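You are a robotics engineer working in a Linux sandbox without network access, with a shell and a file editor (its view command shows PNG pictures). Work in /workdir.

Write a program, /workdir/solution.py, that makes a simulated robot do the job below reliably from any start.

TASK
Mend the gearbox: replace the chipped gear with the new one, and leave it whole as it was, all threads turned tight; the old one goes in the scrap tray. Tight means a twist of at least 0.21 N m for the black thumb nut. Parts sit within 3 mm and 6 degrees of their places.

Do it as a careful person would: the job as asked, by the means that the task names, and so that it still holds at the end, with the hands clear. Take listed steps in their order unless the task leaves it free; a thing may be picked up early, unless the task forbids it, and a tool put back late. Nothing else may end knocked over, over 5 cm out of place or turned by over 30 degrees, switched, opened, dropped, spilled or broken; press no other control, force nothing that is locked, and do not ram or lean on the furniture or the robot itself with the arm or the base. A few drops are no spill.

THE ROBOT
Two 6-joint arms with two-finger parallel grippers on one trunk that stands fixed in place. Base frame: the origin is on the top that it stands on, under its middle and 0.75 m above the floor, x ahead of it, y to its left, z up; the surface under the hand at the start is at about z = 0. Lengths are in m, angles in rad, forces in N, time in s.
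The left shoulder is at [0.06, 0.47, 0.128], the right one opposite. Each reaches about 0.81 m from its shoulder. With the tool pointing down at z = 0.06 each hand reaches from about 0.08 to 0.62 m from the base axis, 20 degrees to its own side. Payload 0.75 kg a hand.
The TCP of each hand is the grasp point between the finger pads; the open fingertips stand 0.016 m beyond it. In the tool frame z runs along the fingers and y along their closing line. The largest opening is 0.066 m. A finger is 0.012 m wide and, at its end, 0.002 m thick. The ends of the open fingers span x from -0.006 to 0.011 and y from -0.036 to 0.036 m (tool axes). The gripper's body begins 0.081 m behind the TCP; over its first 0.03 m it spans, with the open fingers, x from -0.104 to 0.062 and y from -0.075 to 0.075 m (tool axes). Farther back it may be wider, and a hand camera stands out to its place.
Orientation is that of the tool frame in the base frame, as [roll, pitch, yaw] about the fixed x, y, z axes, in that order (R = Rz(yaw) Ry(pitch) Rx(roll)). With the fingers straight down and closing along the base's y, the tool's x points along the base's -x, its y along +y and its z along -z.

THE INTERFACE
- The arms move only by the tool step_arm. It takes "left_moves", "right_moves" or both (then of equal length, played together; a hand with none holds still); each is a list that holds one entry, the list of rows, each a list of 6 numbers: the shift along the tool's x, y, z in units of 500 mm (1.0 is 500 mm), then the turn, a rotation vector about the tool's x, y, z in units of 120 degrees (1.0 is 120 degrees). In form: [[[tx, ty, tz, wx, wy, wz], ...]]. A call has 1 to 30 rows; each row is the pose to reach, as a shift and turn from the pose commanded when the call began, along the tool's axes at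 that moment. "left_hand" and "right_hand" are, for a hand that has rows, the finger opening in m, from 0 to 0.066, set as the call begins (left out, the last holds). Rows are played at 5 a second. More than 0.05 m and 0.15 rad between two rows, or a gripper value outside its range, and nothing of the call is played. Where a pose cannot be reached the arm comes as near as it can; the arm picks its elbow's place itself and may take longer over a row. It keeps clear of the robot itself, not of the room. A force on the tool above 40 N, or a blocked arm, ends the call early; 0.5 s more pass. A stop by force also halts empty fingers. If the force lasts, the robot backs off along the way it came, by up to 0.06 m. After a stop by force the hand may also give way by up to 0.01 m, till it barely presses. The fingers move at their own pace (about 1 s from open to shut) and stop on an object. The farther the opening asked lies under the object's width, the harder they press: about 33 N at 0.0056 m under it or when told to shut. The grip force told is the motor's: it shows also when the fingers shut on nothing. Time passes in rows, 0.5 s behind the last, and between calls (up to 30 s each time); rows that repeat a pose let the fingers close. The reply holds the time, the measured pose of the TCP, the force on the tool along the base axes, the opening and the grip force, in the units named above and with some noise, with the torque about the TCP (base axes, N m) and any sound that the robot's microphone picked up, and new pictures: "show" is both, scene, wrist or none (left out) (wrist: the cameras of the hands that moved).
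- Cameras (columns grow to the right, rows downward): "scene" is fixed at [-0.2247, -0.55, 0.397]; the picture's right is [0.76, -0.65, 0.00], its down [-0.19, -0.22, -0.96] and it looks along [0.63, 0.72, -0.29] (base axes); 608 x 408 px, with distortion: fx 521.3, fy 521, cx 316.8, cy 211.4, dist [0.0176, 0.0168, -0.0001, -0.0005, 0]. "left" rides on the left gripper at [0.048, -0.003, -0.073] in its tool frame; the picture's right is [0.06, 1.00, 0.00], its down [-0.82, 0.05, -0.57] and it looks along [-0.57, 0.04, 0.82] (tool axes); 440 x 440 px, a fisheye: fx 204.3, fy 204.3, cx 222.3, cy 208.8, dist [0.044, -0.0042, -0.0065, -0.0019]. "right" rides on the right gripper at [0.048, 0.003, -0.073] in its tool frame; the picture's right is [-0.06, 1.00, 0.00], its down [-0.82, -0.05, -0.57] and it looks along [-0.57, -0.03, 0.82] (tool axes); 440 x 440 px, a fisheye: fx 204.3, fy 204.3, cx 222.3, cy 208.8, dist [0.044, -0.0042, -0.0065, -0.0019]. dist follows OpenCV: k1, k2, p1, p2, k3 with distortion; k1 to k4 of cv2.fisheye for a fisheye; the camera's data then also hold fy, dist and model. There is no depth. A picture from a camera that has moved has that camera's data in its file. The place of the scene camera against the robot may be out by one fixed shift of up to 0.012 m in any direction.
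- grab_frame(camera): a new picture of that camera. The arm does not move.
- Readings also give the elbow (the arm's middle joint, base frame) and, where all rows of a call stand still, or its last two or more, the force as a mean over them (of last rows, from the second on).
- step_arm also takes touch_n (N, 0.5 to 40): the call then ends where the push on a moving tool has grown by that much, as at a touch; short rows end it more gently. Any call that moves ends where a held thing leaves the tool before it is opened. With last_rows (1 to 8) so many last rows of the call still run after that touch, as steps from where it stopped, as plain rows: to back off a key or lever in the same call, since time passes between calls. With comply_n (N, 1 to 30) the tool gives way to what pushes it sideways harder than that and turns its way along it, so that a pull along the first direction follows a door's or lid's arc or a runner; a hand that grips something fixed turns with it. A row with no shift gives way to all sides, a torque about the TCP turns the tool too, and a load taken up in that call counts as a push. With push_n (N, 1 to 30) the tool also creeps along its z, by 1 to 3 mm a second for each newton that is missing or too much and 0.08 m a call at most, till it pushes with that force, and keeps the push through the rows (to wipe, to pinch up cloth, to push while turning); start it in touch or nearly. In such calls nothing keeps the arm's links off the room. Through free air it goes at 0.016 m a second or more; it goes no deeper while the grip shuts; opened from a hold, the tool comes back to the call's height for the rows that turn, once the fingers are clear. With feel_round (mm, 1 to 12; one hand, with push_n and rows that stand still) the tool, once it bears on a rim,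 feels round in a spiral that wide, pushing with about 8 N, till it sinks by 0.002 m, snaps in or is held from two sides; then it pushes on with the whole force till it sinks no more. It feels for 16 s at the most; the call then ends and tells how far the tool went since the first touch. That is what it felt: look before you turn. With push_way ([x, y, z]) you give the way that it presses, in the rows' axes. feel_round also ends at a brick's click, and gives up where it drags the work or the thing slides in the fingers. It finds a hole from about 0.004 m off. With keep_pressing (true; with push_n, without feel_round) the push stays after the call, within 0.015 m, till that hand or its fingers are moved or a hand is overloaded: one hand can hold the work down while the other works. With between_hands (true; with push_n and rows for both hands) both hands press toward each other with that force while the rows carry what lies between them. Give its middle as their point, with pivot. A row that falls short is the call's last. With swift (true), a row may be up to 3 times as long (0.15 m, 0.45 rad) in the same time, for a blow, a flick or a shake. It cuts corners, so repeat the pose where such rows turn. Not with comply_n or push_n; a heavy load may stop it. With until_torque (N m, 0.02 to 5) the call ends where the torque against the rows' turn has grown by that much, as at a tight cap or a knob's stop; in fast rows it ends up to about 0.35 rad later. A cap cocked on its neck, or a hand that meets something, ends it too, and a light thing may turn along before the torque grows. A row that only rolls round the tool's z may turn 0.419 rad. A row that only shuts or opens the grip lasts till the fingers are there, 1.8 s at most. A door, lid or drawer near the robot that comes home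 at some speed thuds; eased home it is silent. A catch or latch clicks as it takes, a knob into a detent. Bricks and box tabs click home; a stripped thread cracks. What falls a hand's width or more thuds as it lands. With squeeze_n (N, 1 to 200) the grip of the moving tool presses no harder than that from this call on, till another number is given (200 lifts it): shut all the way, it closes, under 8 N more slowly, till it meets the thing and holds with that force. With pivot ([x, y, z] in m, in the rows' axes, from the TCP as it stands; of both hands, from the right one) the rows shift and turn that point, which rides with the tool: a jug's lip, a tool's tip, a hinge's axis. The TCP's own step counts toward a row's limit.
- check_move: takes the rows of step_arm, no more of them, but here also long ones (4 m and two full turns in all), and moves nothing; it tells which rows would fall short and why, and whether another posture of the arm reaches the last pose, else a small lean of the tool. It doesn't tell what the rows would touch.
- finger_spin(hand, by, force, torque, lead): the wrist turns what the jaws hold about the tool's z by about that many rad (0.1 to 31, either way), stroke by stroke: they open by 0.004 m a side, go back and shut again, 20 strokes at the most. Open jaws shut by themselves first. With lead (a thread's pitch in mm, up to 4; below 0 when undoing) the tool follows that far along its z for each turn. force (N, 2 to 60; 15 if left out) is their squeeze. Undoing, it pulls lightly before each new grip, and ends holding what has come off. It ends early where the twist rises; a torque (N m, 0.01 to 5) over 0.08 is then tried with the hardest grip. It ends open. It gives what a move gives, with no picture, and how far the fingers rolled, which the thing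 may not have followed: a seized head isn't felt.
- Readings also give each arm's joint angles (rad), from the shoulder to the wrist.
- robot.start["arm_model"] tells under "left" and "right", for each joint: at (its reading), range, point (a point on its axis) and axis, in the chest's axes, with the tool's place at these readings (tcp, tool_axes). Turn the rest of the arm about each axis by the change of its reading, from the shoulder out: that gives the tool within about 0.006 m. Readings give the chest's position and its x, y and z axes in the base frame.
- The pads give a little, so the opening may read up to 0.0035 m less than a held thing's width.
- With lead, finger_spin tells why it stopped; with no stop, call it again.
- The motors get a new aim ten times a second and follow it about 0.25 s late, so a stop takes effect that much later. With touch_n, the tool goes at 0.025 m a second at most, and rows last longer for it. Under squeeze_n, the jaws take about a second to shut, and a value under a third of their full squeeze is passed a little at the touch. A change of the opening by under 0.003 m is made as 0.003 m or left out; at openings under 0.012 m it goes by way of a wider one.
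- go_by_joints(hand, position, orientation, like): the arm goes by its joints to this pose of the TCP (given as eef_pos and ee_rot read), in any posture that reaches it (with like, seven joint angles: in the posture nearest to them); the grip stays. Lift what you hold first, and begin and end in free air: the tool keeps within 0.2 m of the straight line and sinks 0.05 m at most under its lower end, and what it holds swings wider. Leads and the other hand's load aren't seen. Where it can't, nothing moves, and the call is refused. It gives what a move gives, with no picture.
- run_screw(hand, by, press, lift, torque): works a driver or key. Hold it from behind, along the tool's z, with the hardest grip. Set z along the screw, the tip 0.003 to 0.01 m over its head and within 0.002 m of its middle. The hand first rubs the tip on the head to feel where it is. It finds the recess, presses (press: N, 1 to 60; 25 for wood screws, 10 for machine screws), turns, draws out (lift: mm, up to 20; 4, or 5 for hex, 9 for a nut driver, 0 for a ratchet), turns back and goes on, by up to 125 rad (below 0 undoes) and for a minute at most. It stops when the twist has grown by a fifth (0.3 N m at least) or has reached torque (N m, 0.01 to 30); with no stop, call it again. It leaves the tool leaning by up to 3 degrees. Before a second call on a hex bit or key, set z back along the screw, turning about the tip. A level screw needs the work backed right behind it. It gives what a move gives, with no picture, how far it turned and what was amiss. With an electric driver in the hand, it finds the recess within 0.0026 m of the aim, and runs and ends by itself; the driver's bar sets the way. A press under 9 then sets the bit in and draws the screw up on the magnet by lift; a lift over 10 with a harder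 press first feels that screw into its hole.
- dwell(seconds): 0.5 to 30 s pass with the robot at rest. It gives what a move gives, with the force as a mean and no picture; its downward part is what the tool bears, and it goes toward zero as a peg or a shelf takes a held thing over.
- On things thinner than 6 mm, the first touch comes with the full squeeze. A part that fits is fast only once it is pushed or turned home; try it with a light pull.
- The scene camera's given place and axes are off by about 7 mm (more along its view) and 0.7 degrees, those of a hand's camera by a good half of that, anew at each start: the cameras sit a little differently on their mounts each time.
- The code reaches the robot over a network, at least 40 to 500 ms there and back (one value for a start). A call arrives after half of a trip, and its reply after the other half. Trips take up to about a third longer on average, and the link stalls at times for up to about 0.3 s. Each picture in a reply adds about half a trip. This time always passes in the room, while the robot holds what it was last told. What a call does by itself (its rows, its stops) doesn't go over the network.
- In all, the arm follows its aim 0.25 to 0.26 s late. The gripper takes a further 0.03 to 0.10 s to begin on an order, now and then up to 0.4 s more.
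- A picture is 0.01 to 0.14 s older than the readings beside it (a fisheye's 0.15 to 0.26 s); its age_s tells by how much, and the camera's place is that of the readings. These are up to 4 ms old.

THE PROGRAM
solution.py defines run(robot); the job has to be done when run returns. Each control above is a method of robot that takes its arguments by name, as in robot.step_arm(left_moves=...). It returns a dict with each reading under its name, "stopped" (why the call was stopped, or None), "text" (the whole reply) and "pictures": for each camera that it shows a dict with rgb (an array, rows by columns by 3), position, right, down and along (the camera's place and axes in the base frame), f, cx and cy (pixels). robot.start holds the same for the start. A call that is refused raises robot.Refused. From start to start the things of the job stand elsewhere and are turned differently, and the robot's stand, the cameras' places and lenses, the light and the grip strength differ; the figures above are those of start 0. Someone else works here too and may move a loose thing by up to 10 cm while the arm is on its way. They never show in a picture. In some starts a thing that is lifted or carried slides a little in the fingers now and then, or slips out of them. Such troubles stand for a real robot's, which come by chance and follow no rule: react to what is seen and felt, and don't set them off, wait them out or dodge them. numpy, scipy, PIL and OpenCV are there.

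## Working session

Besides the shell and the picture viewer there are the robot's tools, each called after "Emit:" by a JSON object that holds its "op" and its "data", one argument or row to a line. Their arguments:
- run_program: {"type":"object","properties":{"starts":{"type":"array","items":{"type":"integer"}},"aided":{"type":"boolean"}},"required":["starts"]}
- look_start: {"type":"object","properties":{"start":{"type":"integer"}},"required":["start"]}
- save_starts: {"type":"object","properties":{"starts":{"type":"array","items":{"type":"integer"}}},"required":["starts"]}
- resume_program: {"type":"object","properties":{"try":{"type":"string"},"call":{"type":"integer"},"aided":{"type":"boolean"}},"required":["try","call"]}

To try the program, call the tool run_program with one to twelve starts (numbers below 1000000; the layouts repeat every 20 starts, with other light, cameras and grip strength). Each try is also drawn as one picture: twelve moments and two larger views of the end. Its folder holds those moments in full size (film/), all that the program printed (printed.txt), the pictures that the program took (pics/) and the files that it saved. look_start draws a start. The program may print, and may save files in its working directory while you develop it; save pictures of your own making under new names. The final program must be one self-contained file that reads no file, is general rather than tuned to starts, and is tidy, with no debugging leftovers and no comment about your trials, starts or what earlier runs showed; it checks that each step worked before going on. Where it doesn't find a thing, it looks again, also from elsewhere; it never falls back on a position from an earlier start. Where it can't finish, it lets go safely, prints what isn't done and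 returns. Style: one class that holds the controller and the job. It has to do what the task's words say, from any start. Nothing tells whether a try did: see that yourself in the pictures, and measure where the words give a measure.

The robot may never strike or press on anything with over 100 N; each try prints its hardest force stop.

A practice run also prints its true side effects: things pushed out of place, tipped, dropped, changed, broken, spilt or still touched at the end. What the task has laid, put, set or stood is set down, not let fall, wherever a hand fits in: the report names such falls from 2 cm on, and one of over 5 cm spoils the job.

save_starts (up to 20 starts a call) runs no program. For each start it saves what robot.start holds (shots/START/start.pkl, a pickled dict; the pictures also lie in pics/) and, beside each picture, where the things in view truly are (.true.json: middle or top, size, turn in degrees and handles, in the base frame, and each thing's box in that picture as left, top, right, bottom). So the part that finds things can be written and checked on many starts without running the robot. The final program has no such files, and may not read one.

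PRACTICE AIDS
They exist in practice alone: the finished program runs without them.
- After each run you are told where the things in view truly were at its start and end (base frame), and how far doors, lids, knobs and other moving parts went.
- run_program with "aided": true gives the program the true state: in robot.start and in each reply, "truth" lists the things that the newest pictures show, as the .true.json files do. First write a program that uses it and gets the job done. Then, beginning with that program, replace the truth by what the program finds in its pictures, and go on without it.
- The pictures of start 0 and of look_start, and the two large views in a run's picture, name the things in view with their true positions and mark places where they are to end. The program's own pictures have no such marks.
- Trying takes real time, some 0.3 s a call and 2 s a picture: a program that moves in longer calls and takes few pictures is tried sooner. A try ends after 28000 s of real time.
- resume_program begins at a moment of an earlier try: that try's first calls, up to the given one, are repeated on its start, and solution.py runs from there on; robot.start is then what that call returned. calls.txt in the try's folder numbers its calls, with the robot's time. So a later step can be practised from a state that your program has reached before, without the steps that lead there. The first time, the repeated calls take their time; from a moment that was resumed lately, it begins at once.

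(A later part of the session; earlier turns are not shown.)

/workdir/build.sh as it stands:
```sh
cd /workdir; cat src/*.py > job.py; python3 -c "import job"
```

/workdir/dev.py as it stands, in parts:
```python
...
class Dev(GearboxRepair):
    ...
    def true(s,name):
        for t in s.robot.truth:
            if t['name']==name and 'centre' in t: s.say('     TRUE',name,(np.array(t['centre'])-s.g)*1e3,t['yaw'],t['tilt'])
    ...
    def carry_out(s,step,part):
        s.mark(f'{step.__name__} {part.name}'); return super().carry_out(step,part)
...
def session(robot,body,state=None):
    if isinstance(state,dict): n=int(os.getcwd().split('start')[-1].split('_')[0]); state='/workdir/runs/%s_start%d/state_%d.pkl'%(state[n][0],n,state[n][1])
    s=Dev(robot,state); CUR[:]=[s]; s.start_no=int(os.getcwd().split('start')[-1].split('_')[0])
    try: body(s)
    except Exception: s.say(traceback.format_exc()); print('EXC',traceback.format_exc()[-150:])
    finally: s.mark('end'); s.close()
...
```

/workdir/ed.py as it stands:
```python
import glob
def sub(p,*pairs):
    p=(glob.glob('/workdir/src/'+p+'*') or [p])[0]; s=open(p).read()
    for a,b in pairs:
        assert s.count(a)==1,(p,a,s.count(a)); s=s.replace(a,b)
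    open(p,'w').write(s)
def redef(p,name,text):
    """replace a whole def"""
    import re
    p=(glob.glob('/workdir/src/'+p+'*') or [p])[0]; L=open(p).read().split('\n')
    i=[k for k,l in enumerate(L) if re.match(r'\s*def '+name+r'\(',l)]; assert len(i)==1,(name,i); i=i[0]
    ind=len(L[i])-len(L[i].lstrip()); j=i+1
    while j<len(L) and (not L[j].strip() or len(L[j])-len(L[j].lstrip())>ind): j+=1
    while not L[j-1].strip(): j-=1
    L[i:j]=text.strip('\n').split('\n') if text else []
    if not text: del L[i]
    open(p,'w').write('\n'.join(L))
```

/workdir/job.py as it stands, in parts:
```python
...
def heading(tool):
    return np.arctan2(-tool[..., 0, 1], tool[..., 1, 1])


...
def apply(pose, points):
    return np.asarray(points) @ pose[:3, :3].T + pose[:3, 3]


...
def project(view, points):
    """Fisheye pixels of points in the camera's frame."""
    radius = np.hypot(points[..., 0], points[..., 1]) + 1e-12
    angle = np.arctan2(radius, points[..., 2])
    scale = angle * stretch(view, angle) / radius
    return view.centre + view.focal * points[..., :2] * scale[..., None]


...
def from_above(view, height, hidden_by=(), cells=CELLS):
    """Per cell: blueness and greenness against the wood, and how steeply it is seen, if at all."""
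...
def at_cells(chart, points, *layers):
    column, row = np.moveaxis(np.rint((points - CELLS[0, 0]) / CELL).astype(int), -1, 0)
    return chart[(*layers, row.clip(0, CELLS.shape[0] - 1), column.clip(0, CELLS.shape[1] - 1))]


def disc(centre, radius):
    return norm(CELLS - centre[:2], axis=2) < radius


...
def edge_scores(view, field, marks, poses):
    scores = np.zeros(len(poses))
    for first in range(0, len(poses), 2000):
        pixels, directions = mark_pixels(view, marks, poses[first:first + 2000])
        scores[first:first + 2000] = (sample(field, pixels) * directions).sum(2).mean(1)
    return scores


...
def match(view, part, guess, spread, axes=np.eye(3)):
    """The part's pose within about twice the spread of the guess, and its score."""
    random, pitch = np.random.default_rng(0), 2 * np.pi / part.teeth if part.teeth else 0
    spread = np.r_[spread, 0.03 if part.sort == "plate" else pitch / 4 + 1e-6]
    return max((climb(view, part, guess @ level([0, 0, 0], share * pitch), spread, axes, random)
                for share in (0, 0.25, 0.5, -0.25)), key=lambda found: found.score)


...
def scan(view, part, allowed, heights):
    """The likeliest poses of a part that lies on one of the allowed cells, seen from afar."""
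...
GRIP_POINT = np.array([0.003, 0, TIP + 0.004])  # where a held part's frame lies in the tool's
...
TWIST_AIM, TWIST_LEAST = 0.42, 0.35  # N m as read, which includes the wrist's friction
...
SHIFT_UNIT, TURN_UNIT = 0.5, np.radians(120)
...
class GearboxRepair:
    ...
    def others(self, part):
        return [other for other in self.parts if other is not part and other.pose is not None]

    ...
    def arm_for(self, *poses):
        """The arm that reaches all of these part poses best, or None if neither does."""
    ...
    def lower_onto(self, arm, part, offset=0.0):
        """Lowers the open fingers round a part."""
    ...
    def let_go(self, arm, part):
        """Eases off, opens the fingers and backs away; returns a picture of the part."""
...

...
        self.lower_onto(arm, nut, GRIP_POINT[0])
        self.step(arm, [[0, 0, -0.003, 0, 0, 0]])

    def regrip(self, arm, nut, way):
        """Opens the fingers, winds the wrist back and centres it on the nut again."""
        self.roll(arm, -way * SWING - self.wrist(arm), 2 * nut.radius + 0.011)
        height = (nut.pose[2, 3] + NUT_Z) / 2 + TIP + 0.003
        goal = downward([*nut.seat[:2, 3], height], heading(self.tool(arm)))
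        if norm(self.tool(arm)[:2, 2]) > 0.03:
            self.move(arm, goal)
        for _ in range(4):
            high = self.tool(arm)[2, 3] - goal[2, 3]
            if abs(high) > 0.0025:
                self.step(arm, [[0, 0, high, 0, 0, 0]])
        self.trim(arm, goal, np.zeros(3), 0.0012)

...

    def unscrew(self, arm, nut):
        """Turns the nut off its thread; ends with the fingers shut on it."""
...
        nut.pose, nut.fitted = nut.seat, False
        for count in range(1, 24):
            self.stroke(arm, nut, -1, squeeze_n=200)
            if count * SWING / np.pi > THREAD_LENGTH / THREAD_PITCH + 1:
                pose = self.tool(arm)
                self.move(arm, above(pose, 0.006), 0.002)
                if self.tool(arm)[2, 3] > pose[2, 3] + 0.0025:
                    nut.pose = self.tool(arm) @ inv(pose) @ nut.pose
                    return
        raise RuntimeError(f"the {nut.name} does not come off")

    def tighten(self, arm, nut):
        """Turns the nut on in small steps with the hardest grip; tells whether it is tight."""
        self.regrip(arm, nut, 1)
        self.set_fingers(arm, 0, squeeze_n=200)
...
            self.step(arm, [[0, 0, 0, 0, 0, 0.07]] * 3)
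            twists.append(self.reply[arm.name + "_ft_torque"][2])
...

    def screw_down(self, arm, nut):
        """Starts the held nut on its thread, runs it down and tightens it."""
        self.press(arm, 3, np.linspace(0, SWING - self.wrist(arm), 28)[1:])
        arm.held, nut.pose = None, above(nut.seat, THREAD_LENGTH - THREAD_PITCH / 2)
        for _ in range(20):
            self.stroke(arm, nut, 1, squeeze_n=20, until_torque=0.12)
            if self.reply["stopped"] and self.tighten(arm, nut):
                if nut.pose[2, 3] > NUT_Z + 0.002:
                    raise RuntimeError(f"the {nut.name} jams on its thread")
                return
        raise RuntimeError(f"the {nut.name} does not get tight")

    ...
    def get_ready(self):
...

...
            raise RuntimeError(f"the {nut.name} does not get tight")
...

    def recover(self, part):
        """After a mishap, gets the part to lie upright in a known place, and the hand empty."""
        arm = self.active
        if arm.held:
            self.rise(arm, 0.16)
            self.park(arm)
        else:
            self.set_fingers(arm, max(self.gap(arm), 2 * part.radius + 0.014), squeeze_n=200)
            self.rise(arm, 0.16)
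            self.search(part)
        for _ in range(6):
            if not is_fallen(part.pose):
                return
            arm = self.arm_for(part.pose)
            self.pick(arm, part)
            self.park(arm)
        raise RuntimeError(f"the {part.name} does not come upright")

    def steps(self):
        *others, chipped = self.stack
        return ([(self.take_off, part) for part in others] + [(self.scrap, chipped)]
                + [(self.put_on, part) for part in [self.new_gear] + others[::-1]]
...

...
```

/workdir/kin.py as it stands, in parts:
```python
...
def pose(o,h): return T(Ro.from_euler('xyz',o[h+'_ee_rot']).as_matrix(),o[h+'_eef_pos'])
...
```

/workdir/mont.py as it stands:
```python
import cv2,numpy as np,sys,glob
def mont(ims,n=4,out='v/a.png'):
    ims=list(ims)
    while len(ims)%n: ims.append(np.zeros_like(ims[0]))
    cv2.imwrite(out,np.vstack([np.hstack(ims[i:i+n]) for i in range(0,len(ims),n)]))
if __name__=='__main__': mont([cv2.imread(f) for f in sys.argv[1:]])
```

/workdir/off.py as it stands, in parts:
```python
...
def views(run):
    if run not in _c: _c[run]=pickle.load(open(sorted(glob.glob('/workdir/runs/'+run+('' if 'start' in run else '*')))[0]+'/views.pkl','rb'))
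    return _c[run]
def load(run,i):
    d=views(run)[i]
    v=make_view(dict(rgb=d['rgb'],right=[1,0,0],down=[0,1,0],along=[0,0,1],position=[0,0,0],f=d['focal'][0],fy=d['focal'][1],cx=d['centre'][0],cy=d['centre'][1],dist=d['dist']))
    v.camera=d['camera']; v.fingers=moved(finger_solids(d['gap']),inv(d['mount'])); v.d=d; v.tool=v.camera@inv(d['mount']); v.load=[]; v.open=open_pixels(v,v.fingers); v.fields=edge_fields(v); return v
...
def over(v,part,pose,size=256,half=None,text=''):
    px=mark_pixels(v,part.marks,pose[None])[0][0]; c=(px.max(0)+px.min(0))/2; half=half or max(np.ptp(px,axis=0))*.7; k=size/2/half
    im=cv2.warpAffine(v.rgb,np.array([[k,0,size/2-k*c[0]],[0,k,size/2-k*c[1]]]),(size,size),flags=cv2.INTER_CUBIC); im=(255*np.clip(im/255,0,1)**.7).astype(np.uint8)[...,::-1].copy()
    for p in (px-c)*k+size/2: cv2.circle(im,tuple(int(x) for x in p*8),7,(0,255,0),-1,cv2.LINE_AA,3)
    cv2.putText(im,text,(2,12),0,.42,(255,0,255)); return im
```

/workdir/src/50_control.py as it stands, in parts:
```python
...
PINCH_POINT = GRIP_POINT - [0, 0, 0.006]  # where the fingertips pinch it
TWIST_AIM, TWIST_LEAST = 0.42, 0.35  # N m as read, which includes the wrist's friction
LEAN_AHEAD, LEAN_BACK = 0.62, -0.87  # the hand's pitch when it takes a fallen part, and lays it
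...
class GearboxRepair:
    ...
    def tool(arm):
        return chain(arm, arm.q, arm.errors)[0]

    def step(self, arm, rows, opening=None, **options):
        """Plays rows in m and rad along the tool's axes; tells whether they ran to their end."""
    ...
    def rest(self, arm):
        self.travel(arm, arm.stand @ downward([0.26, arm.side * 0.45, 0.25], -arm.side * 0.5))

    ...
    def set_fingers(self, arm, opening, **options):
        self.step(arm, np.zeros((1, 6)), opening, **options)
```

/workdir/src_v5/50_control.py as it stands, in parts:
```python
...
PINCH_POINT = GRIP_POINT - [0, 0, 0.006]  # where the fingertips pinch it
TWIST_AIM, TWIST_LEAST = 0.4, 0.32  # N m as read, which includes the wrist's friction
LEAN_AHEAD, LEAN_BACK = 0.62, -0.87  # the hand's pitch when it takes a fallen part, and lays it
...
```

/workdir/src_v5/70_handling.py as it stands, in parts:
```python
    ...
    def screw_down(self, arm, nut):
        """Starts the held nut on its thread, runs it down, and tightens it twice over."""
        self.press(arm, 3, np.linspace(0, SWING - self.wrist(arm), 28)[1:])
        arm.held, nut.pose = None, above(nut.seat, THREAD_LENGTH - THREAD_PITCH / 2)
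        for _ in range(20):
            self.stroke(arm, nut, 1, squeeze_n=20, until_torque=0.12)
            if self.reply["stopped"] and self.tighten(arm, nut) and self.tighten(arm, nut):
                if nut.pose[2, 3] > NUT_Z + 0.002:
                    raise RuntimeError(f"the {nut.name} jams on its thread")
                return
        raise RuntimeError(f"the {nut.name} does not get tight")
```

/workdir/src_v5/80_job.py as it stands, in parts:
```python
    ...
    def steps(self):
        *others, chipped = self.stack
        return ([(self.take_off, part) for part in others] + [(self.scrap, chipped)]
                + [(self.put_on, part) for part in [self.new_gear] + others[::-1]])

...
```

```bash
cd /workdir
cat > e7.py <<'E'
from ed import *
sub('50',('TWIST_AIM, TWIST_LEAST = 0.4, 0.32','TWIST_AIM, TWIST_LEAST = 0.42, 0.35'))
redef('70','tighten','''
    def tighten(self, arm, nut):
        """Turns the nut on in small steps with the hardest grip; tells whether it is tight."""
        self.regrip(arm, nut, 1)
        self.set_fingers(arm, 0, squeeze_n=200)
        twists, borne = [0.0], 0.0
        while len(twists) < 20 and borne < TWIST_AIM and max(twists[:-9], default=0) < 0.2:
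            self.step(arm, [[0, 0, 0, 0, 0, 0.07]] * 3)
            twists.append(self.reply[arm.name + "_ft_torque"][2])
            borne = max(borne, np.mean(twists[-2:]))
        return borne > TWIST_LEAST
''')
sub('70',('"""Starts the held nut on its thread, runs it down, and tightens it twice over."""','"""Starts the held nut on its thread, runs it down and tightens it."""'),
('and self.tighten(arm, nut) and self.tighten(arm, nut):','and self.tighten(arm, nut):'),
('''    def unscrew(self, arm, nut):
        """Turns the nut off its thread; ends with the fingers shut on it."""
        self.lower_onto(arm, nut, GRIP_POINT[0])
        self.step(arm, [[0, 0, -0.003, 0, 0, 0]])
''','''    def unscrew(self, arm, nut):
        """Turns the nut off its thread; ends with the fingers shut on it."""
        self.straddle(arm, nut)
'''),
('''    def regrip(self, arm, nut, way):''','''    def straddle(self, arm, nut):
        """Lowers the open fingers round the nut, with the wrist's axis on the stud's."""
        self.lower_onto(arm, nut, GRIP_POINT[0])
        self.step(arm, [[0, 0, -0.003, 0, 0, 0]])

    def regrip(self, arm, nut, way):'''))
sub('80',('''    def recover(self, part):''','''    def retighten(self, nut):
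        """Goes over a nut again once both are on."""
        arm = self.arm_for(nut.pose)
        self.straddle(arm, nut)
        if not any(self.tighten(arm, nut) for _ in range(3)):
            raise RuntimeError(f"the {nut.name} does not get tight")
        self.let_go(arm, nut)

    def recover(self, part):'''),
('''                + [(self.put_on, part) for part in [self.new_gear] + others[::-1]])''',
'''                + [(self.put_on, part) for part in [self.new_gear] + others[::-1]]
                + [(self.retighten, part) for part in others[::-1] if part.sort == "nut"])'''))
E
python3 e7.py && ./build.sh && cat > probe3.py <<'E'
from dev import *
def watch(s,robot,ref):
    t=s.tighten
    def f(arm,nut):
        n=len(s.robot.log); r=t(arm,nut)
        T=[x for x in robot.grab_frame(camera=arm.name)['truth'] if x['name']=='black thumb nut' and x['centre'][2]>.1]
        y=ref-max(T,key=lambda x:x['centre'][1]*np.sign(nut.seat[1,3]))['yaw']
        tw=[round(100*o[arm.name+'_ft_torque'][2]) for _,k,o in s.robot.log[n:] if len(k[arm.name+'_moves'][0])==3 and abs(k[arm.name+'_moves'][0][0][5]*TURN_UNIT-.07)<1e-6]
        print(nut.name[0],arm.name[0],int(r),'deg',y,*tw); return r
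    s.tighten=f
def probe(robot):
    def body(s):
        s.get_ready(); watch(s,robot,-85)
        for _ in range(3):
            for nut in s.stack[1::-1]: s.carry_out(s.retighten,nut)
        s.rest(s.active)
    session(robot,body)
E
cat > solution.py <<'E'
import sys; sys.path.insert(0,'/workdir')
from probe3 import *
def run(robot): probe(robot)
E
```

```text
(no output)
```

Emit:
{"op": "run_program", "data": {
  "starts": [802,807,808,809,801,805],
  "aided": true
}}

```text
start 802: the program ran to its end; ended at 425 s after 223 calls; force stops 0; side effects: none; picture: runs/034_start802/film.png
truly, at the start (base frame, m): twenty-eight-tooth gear middle [0.29, 0.048, 0.043], turned 96.0 degrees; sixteen-tooth gear middle [0.29, 0.092, 0.043], turned -90.0 degrees; new gear middle [0.12, 0.203, 0.007], turned -127.0 degrees; nineteen-tooth gear middle [0.29, 0.092, 0.056], turned -90.0 degrees; twenty-two-tooth gear middle [0.29, 0.048, 0.069], turned 98.0 degrees; twenty-two-tooth gear middle [0.29, 0.092, 0.069], turned -90.0 degrees; nineteen-tooth gear middle [0.29, 0.048, 0.082], turned 99.0 degrees; hub gear middle [0.29, 0.092, 0.088], turned -90.0 degrees; end plate middle [0.29, 0.07, 0.106], turned -90.0 degrees; black thumb nut middle [0.29, 0.162, 0.118], turned -90.0 degrees; black thumb nut middle [0.29, -0.022, 0.118], turned -90.0 degrees; chipped gear middle [0.29, 0.048, 0.056], turned 97.0 degrees; scrap tray top [0.306, -0.206, 0.004], turned -103.0 degrees; scrap tray middle [0.306, -0.206, 0.016], turned -103.0 degrees; leaflet middle [0.539, 0.107, 0.133], turned -88.0 degrees; packing card middle [0.36, 0.33, 0.003], turned -87.0 degrees
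truly, at the end (base frame, m): twenty-eight-tooth gear middle [0.29, 0.048, 0.043], turned 96.0 degrees; sixteen-tooth gear middle [0.29, 0.092, 0.043], turned -90.0 degrees; new gear middle [0.12, 0.203, 0.007], turned -127.0 degrees; nineteen-tooth gear middle [0.29, 0.092, 0.056], turned -90.0 degrees; twenty-two-tooth gear middle [0.29, 0.048, 0.069], turned 98.0 degrees; twenty-two-tooth gear middle [0.29, 0.092, 0.069], turned -90.0 degrees; nineteen-tooth gear middle [0.29, 0.048, 0.082], turned 99.0 degrees; hub gear middle [0.29, 0.092, 0.088], turned -90.0 degrees; end plate middle [0.29, 0.07, 0.106], turned -90.0 degrees; black thumb nut middle [0.29, 0.162, 0.118], turned -106.0 degrees; black thumb nut middle [0.29, -0.022, 0.118], turned -106.0 degrees; chipped gear middle [0.29, 0.048, 0.056], turned 97.0 degrees; scrap tray top [0.306, -0.206, 0.004], turned -103.0 degrees; packing card middle [0.36, 0.33, 0.003], turned -87.0 degrees; scrap tray middle [0.306, -0.206, 0.016], turned -103.0 degrees
r r 1 deg 19.0 23 17 17 26 38 42 47
l l 1 deg 19.0 20 22 21 11 28 36 44 50
r r 1 deg 20.0 45 42
l l 1 deg 21.0 52 46
r r 1 deg 21.0 43 36 28 21 17 22 44 57
l l 1 deg 21.0 48 40

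start 807: the program ran to its end; ended at 429 s after 233 calls; force stops 0; side effects: none; picture: runs/034_start807/film.png
truly, at the start (base frame, m): twenty-eight-tooth gear middle [0.34, -0.002, 0.043], turned 96.0 degrees; sixteen-tooth gear middle [0.34, 0.042, 0.043], turned -90.0 degrees; new gear middle [0.425, 0.304, 0.013], turned -46.0 degrees; nineteen-tooth gear middle [0.34, 0.042, 0.056], turned -90.0 degrees; twenty-two-tooth gear middle [0.34, -0.002, 0.069], turned 98.0 degrees; twenty-two-tooth gear middle [0.34, 0.042, 0.069], turned -90.0 degrees; nineteen-tooth gear middle [0.34, -0.002, 0.082], turned 99.0 degrees; hub gear middle [0.34, 0.042, 0.088], turned -90.0 degrees; bronze collar middle [0.34, -0.002, 0.095], turned -90.0 degrees; end plate middle [0.34, 0.02, 0.106], turned -90.0 degrees; black thumb nut middle [0.34, 0.112, 0.118], turned -90.0 degrees; black thumb nut middle [0.34, -0.072, 0.118], turned -90.0 degrees; chipped gear middle [0.34, -0.002, 0.056], turned 97.0 degrees; scrap tray top [0.426, -0.235, 0.004], turned -102.0 degrees; scrap tray middle [0.426, -0.235, 0.016], turned -102.0 degrees; packing card middle [0.371, 0.291, 0.003], turned -52.0 degrees
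truly, at the end (base frame, m): twenty-eight-tooth gear middle [0.34, -0.002, 0.043], turned 96.0 degrees; sixteen-tooth gear middle [0.34, 0.042, 0.043], turned -90.0 degrees; new gear middle [0.425, 0.304, 0.013], turned -46.0 degrees; nineteen-tooth gear middle [0.34, 0.042, 0.056], turned -90.0 degrees; twenty-two-tooth gear middle [0.34, -0.002, 0.069], turned 98.0 degrees; twenty-two-tooth gear middle [0.34, 0.042, 0.069], turned -90.0 degrees; nineteen-tooth gear middle [0.34, -0.002, 0.082], turned 99.0 degrees; hub gear middle [0.34, 0.042, 0.088], turned -90.0 degrees; bronze collar middle [0.34, -0.002, 0.095], turned -90.0 degrees; end plate middle [0.34, 0.02, 0.106], turned -90.0 degrees; black thumb nut middle [0.34, 0.112, 0.118], turned -107.0 degrees; black thumb nut middle [0.34, -0.072, 0.118], turned -108.0 degrees; chipped gear middle [0.34, -0.002, 0.056], turned 97.0 degrees; scrap tray top [0.426, -0.235, 0.004], turned -102.0 degrees; packing card middle [0.371, 0.291, 0.003], turned -52.0 degrees; scrap tray middle [0.426, -0.235, 0.016], turned -102.0 degrees
r r 1 deg 19.0 19 28 37 45 42
l l 1 deg 19.0 20 25 22 16 26 34 43 49
r r 1 deg 22.0 22 13 31 46 54
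l l 1 deg 21.0 48 44
r r 1 deg 22.0 24 19 19 37 53
l l 1 deg 22.0 49 50

start 808: the program ran to its end; ended at 646 s after 372 calls; force stops 0; side effects: none; picture: runs/034_start808/film.png
truly, at the start (base frame, m): twenty-eight-tooth gear middle [0.29, -0.002, 0.043], turned 96.0 degrees; sixteen-tooth gear middle [0.29, 0.042, 0.043], turned -90.0 degrees; new gear middle [0.532, 0.22, 0.007], turned 66.0 degrees; nineteen-tooth gear middle [0.29, 0.042, 0.056], turned -90.0 degrees; twenty-two-tooth gear middle [0.29, -0.002, 0.069], turned 98.0 degrees; twenty-two-tooth gear middle [0.29, 0.042, 0.069], turned -90.0 degrees; nineteen-tooth gear middle [0.29, -0.002, 0.082], turned 99.0 degrees; hub gear middle [0.29, 0.042, 0.088], turned -90.0 degrees; end plate middle [0.29, 0.02, 0.106], turned -90.0 degrees; black thumb nut middle [0.29, 0.112, 0.118], turned -90.0 degrees; black thumb nut middle [0.29, -0.072, 0.118], turned -90.0 degrees; chipped gear middle [0.29, -0.002, 0.056], turned 97.0 degrees; scrap tray top [0.295, -0.272, 0.004], turned -68.0 degrees; scrap tray middle [0.295, -0.272, 0.016], turned -68.0 degrees; packing card middle [0.36, 0.28, 0.003], turned -87.0 degrees; leaflet middle [0.576, -0.07, 0.133], turned -88.0 degrees
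truly, at the end (base frame, m): twenty-eight-tooth gear middle [0.29, -0.002, 0.043], turned 96.0 degrees; sixteen-tooth gear middle [0.29, 0.042, 0.043], turned -90.0 degrees; new gear middle [0.532, 0.22, 0.007], turned 66.0 degrees; nineteen-tooth gear middle [0.29, 0.042, 0.056], turned -90.0 degrees; twenty-two-tooth gear middle [0.29, -0.002, 0.069], turned 98.0 degrees; twenty-two-tooth gear middle [0.29, 0.042, 0.069], turned -90.0 degrees; nineteen-tooth gear middle [0.29, -0.002, 0.082], turned 99.0 degrees; hub gear middle [0.29, 0.042, 0.088], turned -90.0 degrees; end plate middle [0.29, 0.02, 0.106], turned -90.0 degrees; black thumb nut middle [0.29, 0.112, 0.118], turned -105.0 degrees; black thumb nut middle [0.29, -0.072, 0.118], turned -106.0 degrees; chipped gear middle [0.29, -0.002, 0.056], turned 97.0 degrees; scrap tray top [0.295, -0.272, 0.004], turned -68.0 degrees; scrap tray middle [0.295, -0.272, 0.016], turned -68.0 degrees; packing card middle [0.36, 0.28, 0.003], turned -87.0 degrees
r r 1 deg 19.0 20 21 29 31 45 45
l l 1 deg 18.0 13 22 26 35 42 50
r r 1 deg 20.0 28 27 20 16 33 51
l l 1 deg 19.0 36 31 26 13 30 44 51
r r 0 deg 20.0 35 19 18 35 35 30 1 17 17 25
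r r 1 deg 21.0 36 25 22 18 31 42 48
l l 1 deg 20.0 34 28 19 18 21 43 51

start 809: the program ran to its end; ended at 452 s after 257 calls; force stops 0; side effects: none; picture: runs/034_start809/film.png
truly, at the start (base frame, m): twenty-eight-tooth gear middle [0.29, -0.002, 0.043], turned 96.0 degrees; sixteen-tooth gear middle [0.29, 0.042, 0.043], turned -90.0 degrees; new gear middle [0.464, 0.286, 0.007], turned -129.0 degrees; nineteen-tooth gear middle [0.29, 0.042, 0.056], turned -90.0 degrees; twenty-two-tooth gear middle [0.29, -0.002, 0.069], turned 98.0 degrees; twenty-two-tooth gear middle [0.29, 0.042, 0.069], turned -90.0 degrees; nineteen-tooth gear middle [0.29, -0.002, 0.082], turned 99.0 degrees; hub gear middle [0.29, 0.042, 0.088], turned -90.0 degrees; end plate middle [0.29, 0.02, 0.106], turned -90.0 degrees; black thumb nut middle [0.29, 0.112, 0.118], turned -90.0 degrees; black thumb nut middle [0.29, -0.072, 0.118], turned -90.0 degrees; chipped gear middle [0.29, -0.002, 0.056], turned 97.0 degrees; scrap tray top [0.366, -0.236, 0.004], turned -77.0 degrees; scrap tray middle [0.366, -0.236, 0.016], turned -77.0 degrees; packing card middle [0.36, 0.28, 0.003], turned -87.0 degrees; leaflet middle [0.597, 0.003, 0.133], turned -93.0 degrees
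truly, at the end (base frame, m): twenty-eight-tooth gear middle [0.29, -0.002, 0.043], turned 96.0 degrees; sixteen-tooth gear middle [0.29, 0.042, 0.043], turned -90.0 degrees; new gear middle [0.464, 0.286, 0.007], turned -129.0 degrees; nineteen-tooth gear middle [0.29, 0.042, 0.056], turned -90.0 degrees; twenty-two-tooth gear middle [0.29, -0.002, 0.069], turned 98.0 degrees; twenty-two-tooth gear middle [0.29, 0.042, 0.069], turned -90.0 degrees; nineteen-tooth gear middle [0.29, -0.002, 0.082], turned 99.0 degrees; hub gear middle [0.29, 0.042, 0.088], turned -90.0 degrees; end plate middle [0.29, 0.02, 0.106], turned -90.0 degrees; black thumb nut middle [0.29, 0.112, 0.118], turned -108.0 degrees; black thumb nut middle [0.29, -0.072, 0.118], turned -106.0 degrees; chipped gear middle [0.29, -0.002, 0.056], turned 97.0 degrees; scrap tray top [0.366, -0.236, 0.004], turned -77.0 degrees; packing card middle [0.36, 0.28, 0.003], turned -87.0 degrees; scrap tray middle [0.366, -0.236, 0.016], turned -77.0 degrees
r r 1 deg 16.0 16 21 29 33 40 44
l l 1 deg 20.0 12 20 27 30 34 40 54
r r 1 deg 19.0 32 24 11 26 36 41 43
l l 1 deg 21.0 42 36 25 14 21 39 52
r r 0 deg 20.0 43 10 20 32 32 17 16 10 27 35
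r r 1 deg 21.0 38 33 27 10 28 34 47 50
l l 1 deg 23.0 41 39 27 24 12 12 47 52

start 801: the program ran to its end; ended at 398 s after 230 calls; force stops 0; side effects: none; picture: runs/034_start801/film.png
truly, at the start (base frame, m): twenty-eight-tooth gear middle [0.24, 0.098, 0.043], turned 96.0 degrees; sixteen-tooth gear middle [0.24, 0.142, 0.043], turned -90.0 degrees; new gear middle [0.382, 0.426, 0.013], turned 116.0 degrees; nineteen-tooth gear middle [0.24, 0.142, 0.056], turned -90.0 degrees; twenty-two-tooth gear middle [0.24, 0.098, 0.069], turned 98.0 degrees; twenty-two-tooth gear middle [0.24, 0.142, 0.069], turned -90.0 degrees; nineteen-tooth gear middle [0.24, 0.098, 0.082], turned 99.0 degrees; hub gear middle [0.24, 0.142, 0.088], turned -90.0 degrees; bronze collar middle [0.24, 0.098, 0.095], turned -90.0 degrees; end plate middle [0.24, 0.12, 0.106], turned -90.0 degrees; black thumb nut middle [0.24, 0.212, 0.118], turned -90.0 degrees; black thumb nut middle [0.24, 0.028, 0.118], turned -90.0 degrees; chipped gear middle [0.24, 0.098, 0.056], turned 97.0 degrees; scrap tray top [0.313, -0.222, 0.004], turned -108.0 degrees; scrap tray middle [0.313, -0.222, 0.016], turned -108.0 degrees; leaflet middle [0.544, 0.088, 0.133], turned -95.0 degrees
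truly, at the end (base frame, m): twenty-eight-tooth gear middle [0.24, 0.098, 0.043], turned 96.0 degrees; sixteen-tooth gear middle [0.24, 0.142, 0.043], turned -90.0 degrees; new gear middle [0.382, 0.426, 0.013], turned 116.0 degrees; nineteen-tooth gear middle [0.24, 0.142, 0.056], turned -90.0 degrees; twenty-two-tooth gear middle [0.24, 0.098, 0.069], turned 98.0 degrees; twenty-two-tooth gear middle [0.24, 0.142, 0.069], turned -90.0 degrees; nineteen-tooth gear middle [0.24, 0.098, 0.082], turned 99.0 degrees; hub gear middle [0.24, 0.142, 0.088], turned -90.0 degrees; bronze collar middle [0.24, 0.098, 0.095], turned -90.0 degrees; end plate middle [0.24, 0.12, 0.106], turned -90.0 degrees; black thumb nut middle [0.24, 0.212, 0.118], turned -108.0 degrees; black thumb nut middle [0.24, 0.028, 0.118], turned -106.0 degrees; chipped gear middle [0.24, 0.098, 0.056], turned 97.0 degrees; scrap tray top [0.313, -0.222, 0.004], turned -108.0 degrees; packing card middle [0.336, 0.401, 0.003], turned -122.0 degrees; scrap tray middle [0.313, -0.222, 0.016], turned -108.0 degrees
r l 1 deg 20.0 18 29 39 42 49
l l 1 deg 20.0 18 29 21 14 35 36 47 52
r l 1 deg 21.0 24 16 27 37 44 45
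l l 1 deg 22.0 44 39 42 32 26 13 28 36 50
r l 1 deg 21.0 22 10 27 39 46
l l 1 deg 22.0 45 41

start 805: the program ran to its end; ended at 349 s after 228 calls; force stops 0; side effects: none; picture: runs/034_start805/film.png
truly, at the start (base frame, m): twenty-eight-tooth gear middle [0.34, 0.048, 0.043], turned 96.0 degrees; sixteen-tooth gear middle [0.34, 0.092, 0.043], turned -90.0 degrees; new gear middle [0.422, 0.474, 0.007], turned -126.0 degrees; nineteen-tooth gear middle [0.34, 0.092, 0.056], turned -90.0 degrees; twenty-two-tooth gear middle [0.34, 0.048, 0.069], turned 98.0 degrees; twenty-two-tooth gear middle [0.34, 0.092, 0.069], turned -90.0 degrees; nineteen-tooth gear middle [0.34, 0.048, 0.082], turned 99.0 degrees; hub gear middle [0.34, 0.092, 0.088], turned -90.0 degrees; bronze collar middle [0.34, 0.048, 0.095], turned -90.0 degrees; end plate middle [0.34, 0.07, 0.106], turned -90.0 degrees; black thumb nut middle [0.34, 0.162, 0.118], turned -90.0 degrees; black thumb nut middle [0.34, -0.022, 0.118], turned -90.0 degrees; chipped gear middle [0.34, 0.048, 0.056], turned 97.0 degrees; scrap tray top [0.472, -0.25, 0.004], turned -56.0 degrees; leaflet middle [0.615, 0.074, 0.133], turned -92.0 degrees; packing card middle [0.41, 0.33, 0.003], turned -87.0 degrees
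truly, at the end (base frame, m): twenty-eight-tooth gear middle [0.34, 0.048, 0.043], turned 96.0 degrees; sixteen-tooth gear middle [0.34, 0.092, 0.043], turned -90.0 degrees; new gear middle [0.422, 0.474, 0.007], turned -126.0 degrees; nineteen-tooth gear middle [0.34, 0.092, 0.056], turned -90.0 degrees; twenty-two-tooth gear middle [0.34, 0.048, 0.069], turned 98.0 degrees; twenty-two-tooth gear middle [0.34, 0.092, 0.069], turned -90.0 degrees; nineteen-tooth gear middle [0.34, 0.048, 0.082], turned 99.0 degrees; hub gear middle [0.34, 0.092, 0.088], turned -90.0 degrees; bronze collar middle [0.34, 0.048, 0.095], turned -90.0 degrees; end plate middle [0.34, 0.07, 0.106], turned -90.0 degrees; black thumb nut middle [0.34, 0.162, 0.118], turned -106.0 degrees; black thumb nut middle [0.34, -0.022, 0.118], turned -106.0 degrees; chipped gear middle [0.34, 0.048, 0.056], turned 97.0 degrees; scrap tray top [0.472, -0.25, 0.004], turned -56.0 degrees; packing card middle [0.41, 0.33, 0.003], turned -87.0 degrees; scrap tray middle [0.472, -0.25, 0.016], turned -56.0 degrees
r r 1 deg 20.0 19 27 36 39 49
l l 1 deg 19.0 19 27 31 30 21 19 34 39 50
r r 1 deg 20.0 29 25 18 32 54
l l 1 deg 20.0 41 45
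r r 1 deg 21.0 27 25 14 33 51
l l 1 deg 21.0 40 51
```

```bash
cd /workdir && cp job.py solution.py && cp job.py job_v7.py; for d in runs/034*; do echo $d $(grep -m1 MARK $d/log.txt); done; sed '/MARK/q' runs/034_start808/log.txt | grep -v " sight " | sed 's/  */ /g; s/\[ /[/g' | cut -c1-170 | head -70
```

```text
runs/034_start801 96 181 === MARK retighten right thumb nut
runs/034_start802 95 192 === MARK retighten right thumb nut
runs/034_start805 95 156 === MARK retighten right thumb nut
runs/034_start807 95 190 === MARK retighten right thumb nut
runs/034_start808 210 409 === MARK retighten right thumb nut
runs/034_start809 95 185 === MARK retighten right thumb nut
107 188 match 34 new gear 0.09 at [-67.3 53.1 10.3] d [-4.1 -1.8 -0.1] tilt [0. 0.] yaw -5.8 
107 188 match 34 new gear 0.19 at [-71.3 54.6 13.1] d [-8.2 -0.3 -1.2] tilt [25.2 2.1] yaw 5.5 
110 196 match 35 new gear 0.02 at [99.1 47.4 0.1] d [6. -0.8 0.1] tilt [0. 0.] yaw 10.6 err [-142.9 -152.6 -0.5] tilt 0 yaw 66.0
110 196 match 35 new gear 0.03 at [93.8 48.3 13.3] d [0.7 0.1 -0.5] tilt [0.1 13.9] yaw 11.6 err [-148.2 -150.1 12.6] tilt 0 yaw 66.0
113 200 match 36 new gear 0.03 at [102.1 42.2 0.1] d [-1.5 -2.5 0.1] tilt [-0. 0.] yaw 4.9 
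113 200 match 36 new gear 0.02 at [101.7 43.3 3.2] d [-1.9 -1.3 -1.2] tilt [-12.2 10.8] yaw 4.6 
122 221 match 39 new gear 0.10 at [-51.5 109.6 14.5] d [-2.4 -1.2 -0.7] tilt [0. -0.] yaw 12.0 
122 221 match 39 new gear 0.15 at [-54.5 107.4 13. ] d [-5.4 -3.4 -1.7] tilt [9.7 3.1] yaw 6.9 
129 238 match 41 new gear 0.08 at [-32.9 163.7 -0.1] d [4.1 0.3 -0.1] tilt [-0. -0.] yaw -0.3 
129 238 match 41 new gear 0.10 at [-32. 158.4 4.2] d [5. -5. 1.3] tilt [-2.3 -13.1] yaw -2.6 
133 248 match 42 new gear 0.08 at [-41.5 154.3 0.3] d [-6.4 1.5 0.3] tilt [-0. -0.] yaw 1.4 err [-283.5 -45.7 -0.3] tilt 0 yaw 66.0
133 248 match 42 new gear 0.14 at [-32.3 156.3 11.9] d [2.7 3.5 -1.8] tilt [17.1 5.9] yaw 11.4 err [-272.4 -43.1 10.9] tilt 0 yaw 66.0
151 285 match 48 new gear 0.11 at [-67.6 57.5 10. ] d [-5.9 0.9 -0.4] tilt [0. 0.] yaw 13.6 
151 285 match 48 new gear 0.19 at [-71.4 54. 13.7] d [-9.7 -2.5 -0.8] tilt [23.2 3.1] yaw 4.3 
154 293 match 49 new gear 0.02 at [100.6 45.3 -0. ] d [-1.1 -1.8 -0. ] tilt [0. -0.] yaw -4.9 err [-141.4 -154.7 -0.6] tilt 0 yaw 66.0
154 293 match 49 new gear 0.02 at [98.1 46.6 7.6] d [-3.6 -0.5 -2.7] tilt [-9.7 10.4] yaw 2.5 err [-145. -152.2 6.8] tilt 0 yaw 66.0
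204 395 match 65 new gear 0.08 at [-18.7 79.1 31.6] d [0.2 -2.7 -0. ] tilt [-0. -0.] yaw 8.5 
204 395 match 65 new gear 0.08 at [-20. 77.9 34.4] d [-1.1 -3.9 -0.6] tilt [-3.2 5.3] yaw 14.2 
207 404 match 66 new gear 0.50 at [241.4 199.3 0.1] d [8.8 -1.5 0.1] tilt [0. -0.1] yaw 7.9 err [-0.5 -0.7 -0.5] tilt 0 yaw 66.0
207 404 match 66 new gear 0.29 at [238.4 203.6 7.1] d [5.8 2.7 -2.6] tilt [2.5 -3.9] yaw 7.7 err [-3.3 3.1 6.5] tilt 0 yaw 66.0
210 409 match 67 new gear 0.59 at [241.3 199.4 0. ] d [-0.1 0.1 0. ] tilt [0. -0.] yaw 7.9 err [-0.7 -0.6 -0.6] tilt 0 yaw 66.0
210 409 match 67 new gear 0.59 at [241.3 199.5 0.2] d [-0.2 0.2 0.1] tilt [0.3 -0.3] yaw 7.8 err [-0.7 -0.5 -0.4] tilt 0 yaw 66.0
210 409 === MARK retighten right thumb nut
```

```bash
cd /workdir; cat off.py; python3 - <<'E'
import json,glob,numpy as np
for n in range(20):
    T={}
    for f in glob.glob(f'/workdir/shots/{n}/pics/*.true.json'):
        j=json.load(open(f)); j=j if isinstance(j,list) else j.get('things',j)
        for t in j:
            if 'centre' in t: T[t['name']]=np.array(t['centre'])
    g=T['end plate']; ng=T.get('new gear'); l=T.get('leaflet')
    print(n,g[:2],'gear',None if ng is None else (ng[:2],np.round(ng-g,2)[:2],round(np.hypot(ng[0]-.06,ng[1]-.47),2)),'leaflet',None if l is None else np.round(l-g,2)[:2])
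E
```

```text
"""offline helpers"""
from dev import *
from mont import mont
_c={}
def views(run):
    if run not in _c: _c[run]=pickle.load(open(sorted(glob.glob('/workdir/runs/'+run+('' if 'start' in run else '*')))[0]+'/views.pkl','rb'))
    return _c[run]
def load(run,i):
    d=views(run)[i]
    v=make_view(dict(rgb=d['rgb'],right=[1,0,0],down=[0,1,0],along=[0,0,1],position=[0,0,0],f=d['focal'][0],fy=d['focal'][1],cx=d['centre'][0],cy=d['centre'][1],dist=d['dist']))
    v.camera=d['camera']; v.fingers=moved(finger_solids(d['gap']),inv(d['mount'])); v.d=d; v.tool=v.camera@inv(d['mount']); v.load=[]; v.open=open_pixels(v,v.fingers); v.fields=edge_fields(v); return v
def rect(v,pose,half=.032,n=384):
    g=(np.arange(n)-(n-1)/2)*2*half/n; P=np.dstack([*np.meshgrid(g,-g),np.zeros((n,n))])
    im=cv2.remap(v.rgb,project(v,apply(inv(v.camera)@pose,P)).astype(np.float32),None,cv2.INTER_CUBIC)
    return (255*np.clip(im/255,0,1)**.6).astype(np.uint8)[...,::-1].copy()
def truth(v,name,near=None,g=None):
    nm='black thumb nut' if 'nut' in name else name.replace('left ','').replace('right ',''); g=v.d.get('g') if g is None else g
    c=[t for t in v.d['truth'] or [] if t['name']==nm and 'centre' in t]
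    if not c: return None
    t=dict(min(c,key=lambda t:0 if near is None else norm(np.array(t['centre'])-g-near))); t['c']=np.array(t['centre'])-g; return t
def over(v,part,pose,size=256,half=None,text=''):
    px=mark_pixels(v,part.marks,pose[None])[0][0]; c=(px.max(0)+px.min(0))/2; half=half or max(np.ptp(px,axis=0))*.7; k=size/2/half
    im=cv2.warpAffine(v.rgb,np.array([[k,0,size/2-k*c[0]],[0,k,size/2-k*c[1]]]),(size,size),flags=cv2.INTER_CUBIC); im=(255*np.clip(im/255,0,1)**.7).astype(np.uint8)[...,::-1].copy()
    for p in (px-c)*k+size/2: cv2.circle(im,tuple(int(x) for x in p*8),7,(0,255,0),-1,cv2.LINE_AA,3)
    cv2.putText(im,text,(2,12),0,.42,(255,0,255)); return im
0 [0.34 0.12] gear (array([0.405, 0.36 ]), array([0.06, 0.24]), np.float64(0.36)) leaflet None
1 [0.24 0.12] gear (array([0.382, 0.426]), array([0.14, 0.31]), np.float64(0.32)) leaflet [ 0.3  -0.03]
2 [0.29 0.07] gear (array([0.12 , 0.203]), array([-0.17,  0.13]), np.float64(0.27)) leaflet [0.25 0.04]
3 [0.34 0.12] gear (array([0.437, 0.167]), array([0.1 , 0.05]), np.float64(0.48)) leaflet [0.25 0.13]
4 [0.24 0.12] gear (array([0.171, 0.322]), array([-0.07,  0.2 ]), np.float64(0.18)) leaflet [ 0.29 -0.05]
5 [0.34 0.07] gear (array([0.422, 0.474]), array([0.08, 0.4 ]), np.float64(0.36)) leaflet [0.27 0.  ]
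6 [0.34 0.12] gear (array([0.465, 0.114]), array([ 0.12, -0.01]), np.float64(0.54)) leaflet [ 0.28 -0.04]
7 [0.34 0.02] gear (array([0.425, 0.304]), array([0.08, 0.28]), np.float64(0.4)) leaflet None
8 [0.29 0.02] gear (array([0.532, 0.22 ]), array([0.24, 0.2 ]), np.float64(0.53)) leaflet [ 0.29 -0.09]
9 [0.29 0.02] gear (array([0.464, 0.286]), array([0.17, 0.27]), np.float64(0.44)) leaflet None
10 [0.34 0.12] gear (array([0.217, 0.25 ]), array([-0.12,  0.13]), np.float64(0.27)) leaflet None
11 [0.24 0.12] gear (array([0.299, 0.41 ]), array([0.06, 0.29]), np.float64(0.25)) leaflet [0.29 0.02]
12 [0.24 0.02] gear (array([0.451, 0.339]), array([0.21, 0.32]), np.float64(0.41)) leaflet [ 0.28 -0.06]
13 [0.34 0.12] gear (array([0.515, 0.441]), array([0.18, 0.32]), np.float64(0.46)) leaflet None
14 [0.34 0.07] gear (array([0.233, 0.379]), array([-0.11,  0.31]), np.float64(0.2)) leaflet [0.26 0.08]
15 [0.34 0.07] gear (array([0.445, 0.213]), array([0.1 , 0.14]), np.float64(0.46)) leaflet [0.3  0.07]
16 [0.34 0.12] gear (array([0.363, 0.377]), array([0.02, 0.26]), np.float64(0.32)) leaflet None
17 [0.34 0.07] gear (array([0.447, 0.082]), array([0.11, 0.01]), np.float64(0.55)) leaflet [ 0.27 -0.1 ]
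18 [0.34 0.12] gear (array([0.442, 0.258]), array([0.1 , 0.14]), np.float64(0.44)) leaflet [0.27 0.07]
19 [0.34 0.12] gear (array([0.239, 0.303]), array([-0.1 ,  0.18]), np.float64(0.24)) leaflet None
```

```bash
cd /workdir && cat > a33.py <<'E'
from off import *
run='034_start808'; V=views(run)
def cover(ids): return np.max([from_above(load(run,i),.013)[2] for i in ids],0)
for i,d in enumerate(V[:66]):
    v=load(run,i); st=at_cells(from_above(v,.013)[2],np.array([.242,.2]))
    if st>0: print(i,d['arm'],v.tool[:3,3]*1e3,round(heading(v.tool),1),round(float(st),2))
ims=[]
for ids in (range(34),range(66)):
    c=cover(ids); im=np.dstack([c*200,(c>.68)*200,(c>.6)*200]).astype(np.uint8)
    for s in (1,-1): im[np.abs(norm(CELLS-[.06-.29,s*.47-.02],axis=2)-.6)<.003]=255
    im[disc([.242,.2],.027)]=(0,0,255); im[(np.abs(CELLS)<BASE).all(2)]=(255,0,0)
    ims.append(cv2.resize(im[::-1],None,fx=1.5,fy=1.5))
mont(ims,2)
E
python3 a33.py
```

```text
2 right [ 281.6 -119.1  212.1] 1.6 0.59
6 right [-21.9   0.4 159.2] 0.6 0.5
8 right [ -4.9  -4.9 166.6] -0.8 0.57
16 left [281.5 349.4 195.6] -1.2 0.8
17 left [279.  119.9 217.7] -1.6 0.98
19 left [300.1 298.3 220. ] 0.0 0.94
25 left [ -0.1 100.6 166.9] -0.0 0.59
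26 left [  1.4  -0.1 167.5] 0.8 0.53
30 left [ 69.   92.5 177.6] -1.6 0.79
31 left [ 71.5 241.5 180.3] -1.6 0.78
32 left [-66.3 247.4 182.5] -1.6 0.6
38 left [  1.2   0.3 169.7] 0.3 0.54
44 left [ 70.3  91.6 180.3] -1.6 0.8
45 left [ 71.  243.2 178. ] -1.6 0.78
46 left [-65.6 245.6 182.1] -1.6 0.6
62 left [ 70.2 243.1 178.9] -0.3 0.73
63 left [-66.5 246.  182. ] -0.3 0.55
64 left [ 69.9 401.8 176.8] -0.3 0.61
```

View /workdir/v/a.png

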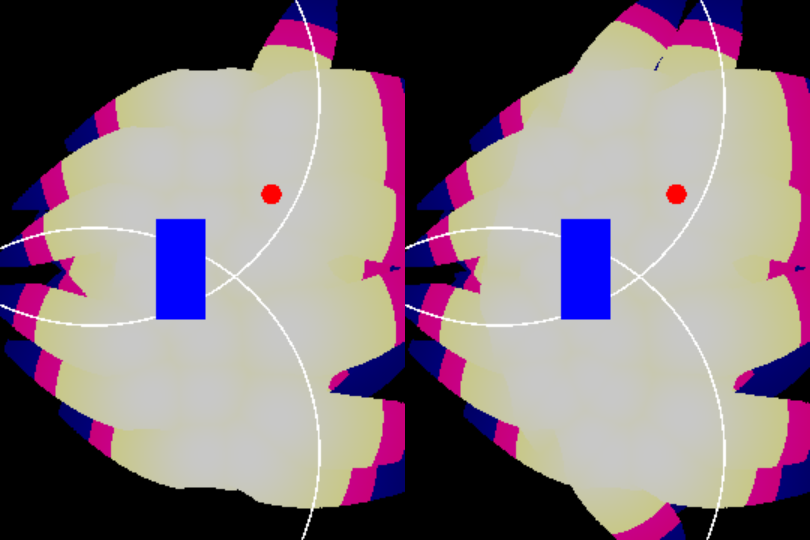

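```bash
cd /workdir && cat > a34.py <<'E'
from off import *
run='034_start808'; S=pickle.load(open('runs/034_start808/state_210.pkl','rb')); g=S['new_gear']
ims=[]
for i in (30,31,62):
    v=load(run,i); im=v.rgb.astype(np.uint8)[...,::-1].copy(); p=project(v,apply(inv(v.camera),g.pose[:3,3])); cv2.circle(im,tuple(p.astype(int)),35,(0,255,0)); ims.append(im)
    f=match(v,g,g.pose,LYING_ASKEW); field=sum(v.fields)/2
    print(i,round(f.score,2),edge_scores(v,field,g.far_marks,f.pose[None])*100,[(round(o.score,2),o.pose[:3,3]*1e3) for o in scan(v,g,S['tall']==0,np.zeros_like(S['tall']))])
for i in (30,31): ims.append(over(load(run,i),g,g.pose,440))
im=np.dstack([S['bare']*200,(S['tall']>0)*200,S['bare']*200]).astype(np.uint8); im[disc([.242,.2],.006)]=(0,0,255); ims.append(cv2.resize(im[::-1][45:315],(440,440)))
print(at_cells(S['tall'],g.pose[:2,3]))
mont(ims,3)
E
python3 a34.py
```

```text
30 0.13 [26.1] [(np.float64(0.3), array([-68.2,  51.8,   6.7])), (np.float64(0.25), array([ 50.5, 119.9,  -4.3]))]
31 0.1 [38.1] [(np.float64(0.25), array([ 50.4, 117.2,  -0.6]))]
62 0.14 [36.6] [(np.float64(0.27), array([236.6, 199.5,   2.3])), (np.float64(0.28), array([232.7, 200.8,   9.8]))]
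0.0
```

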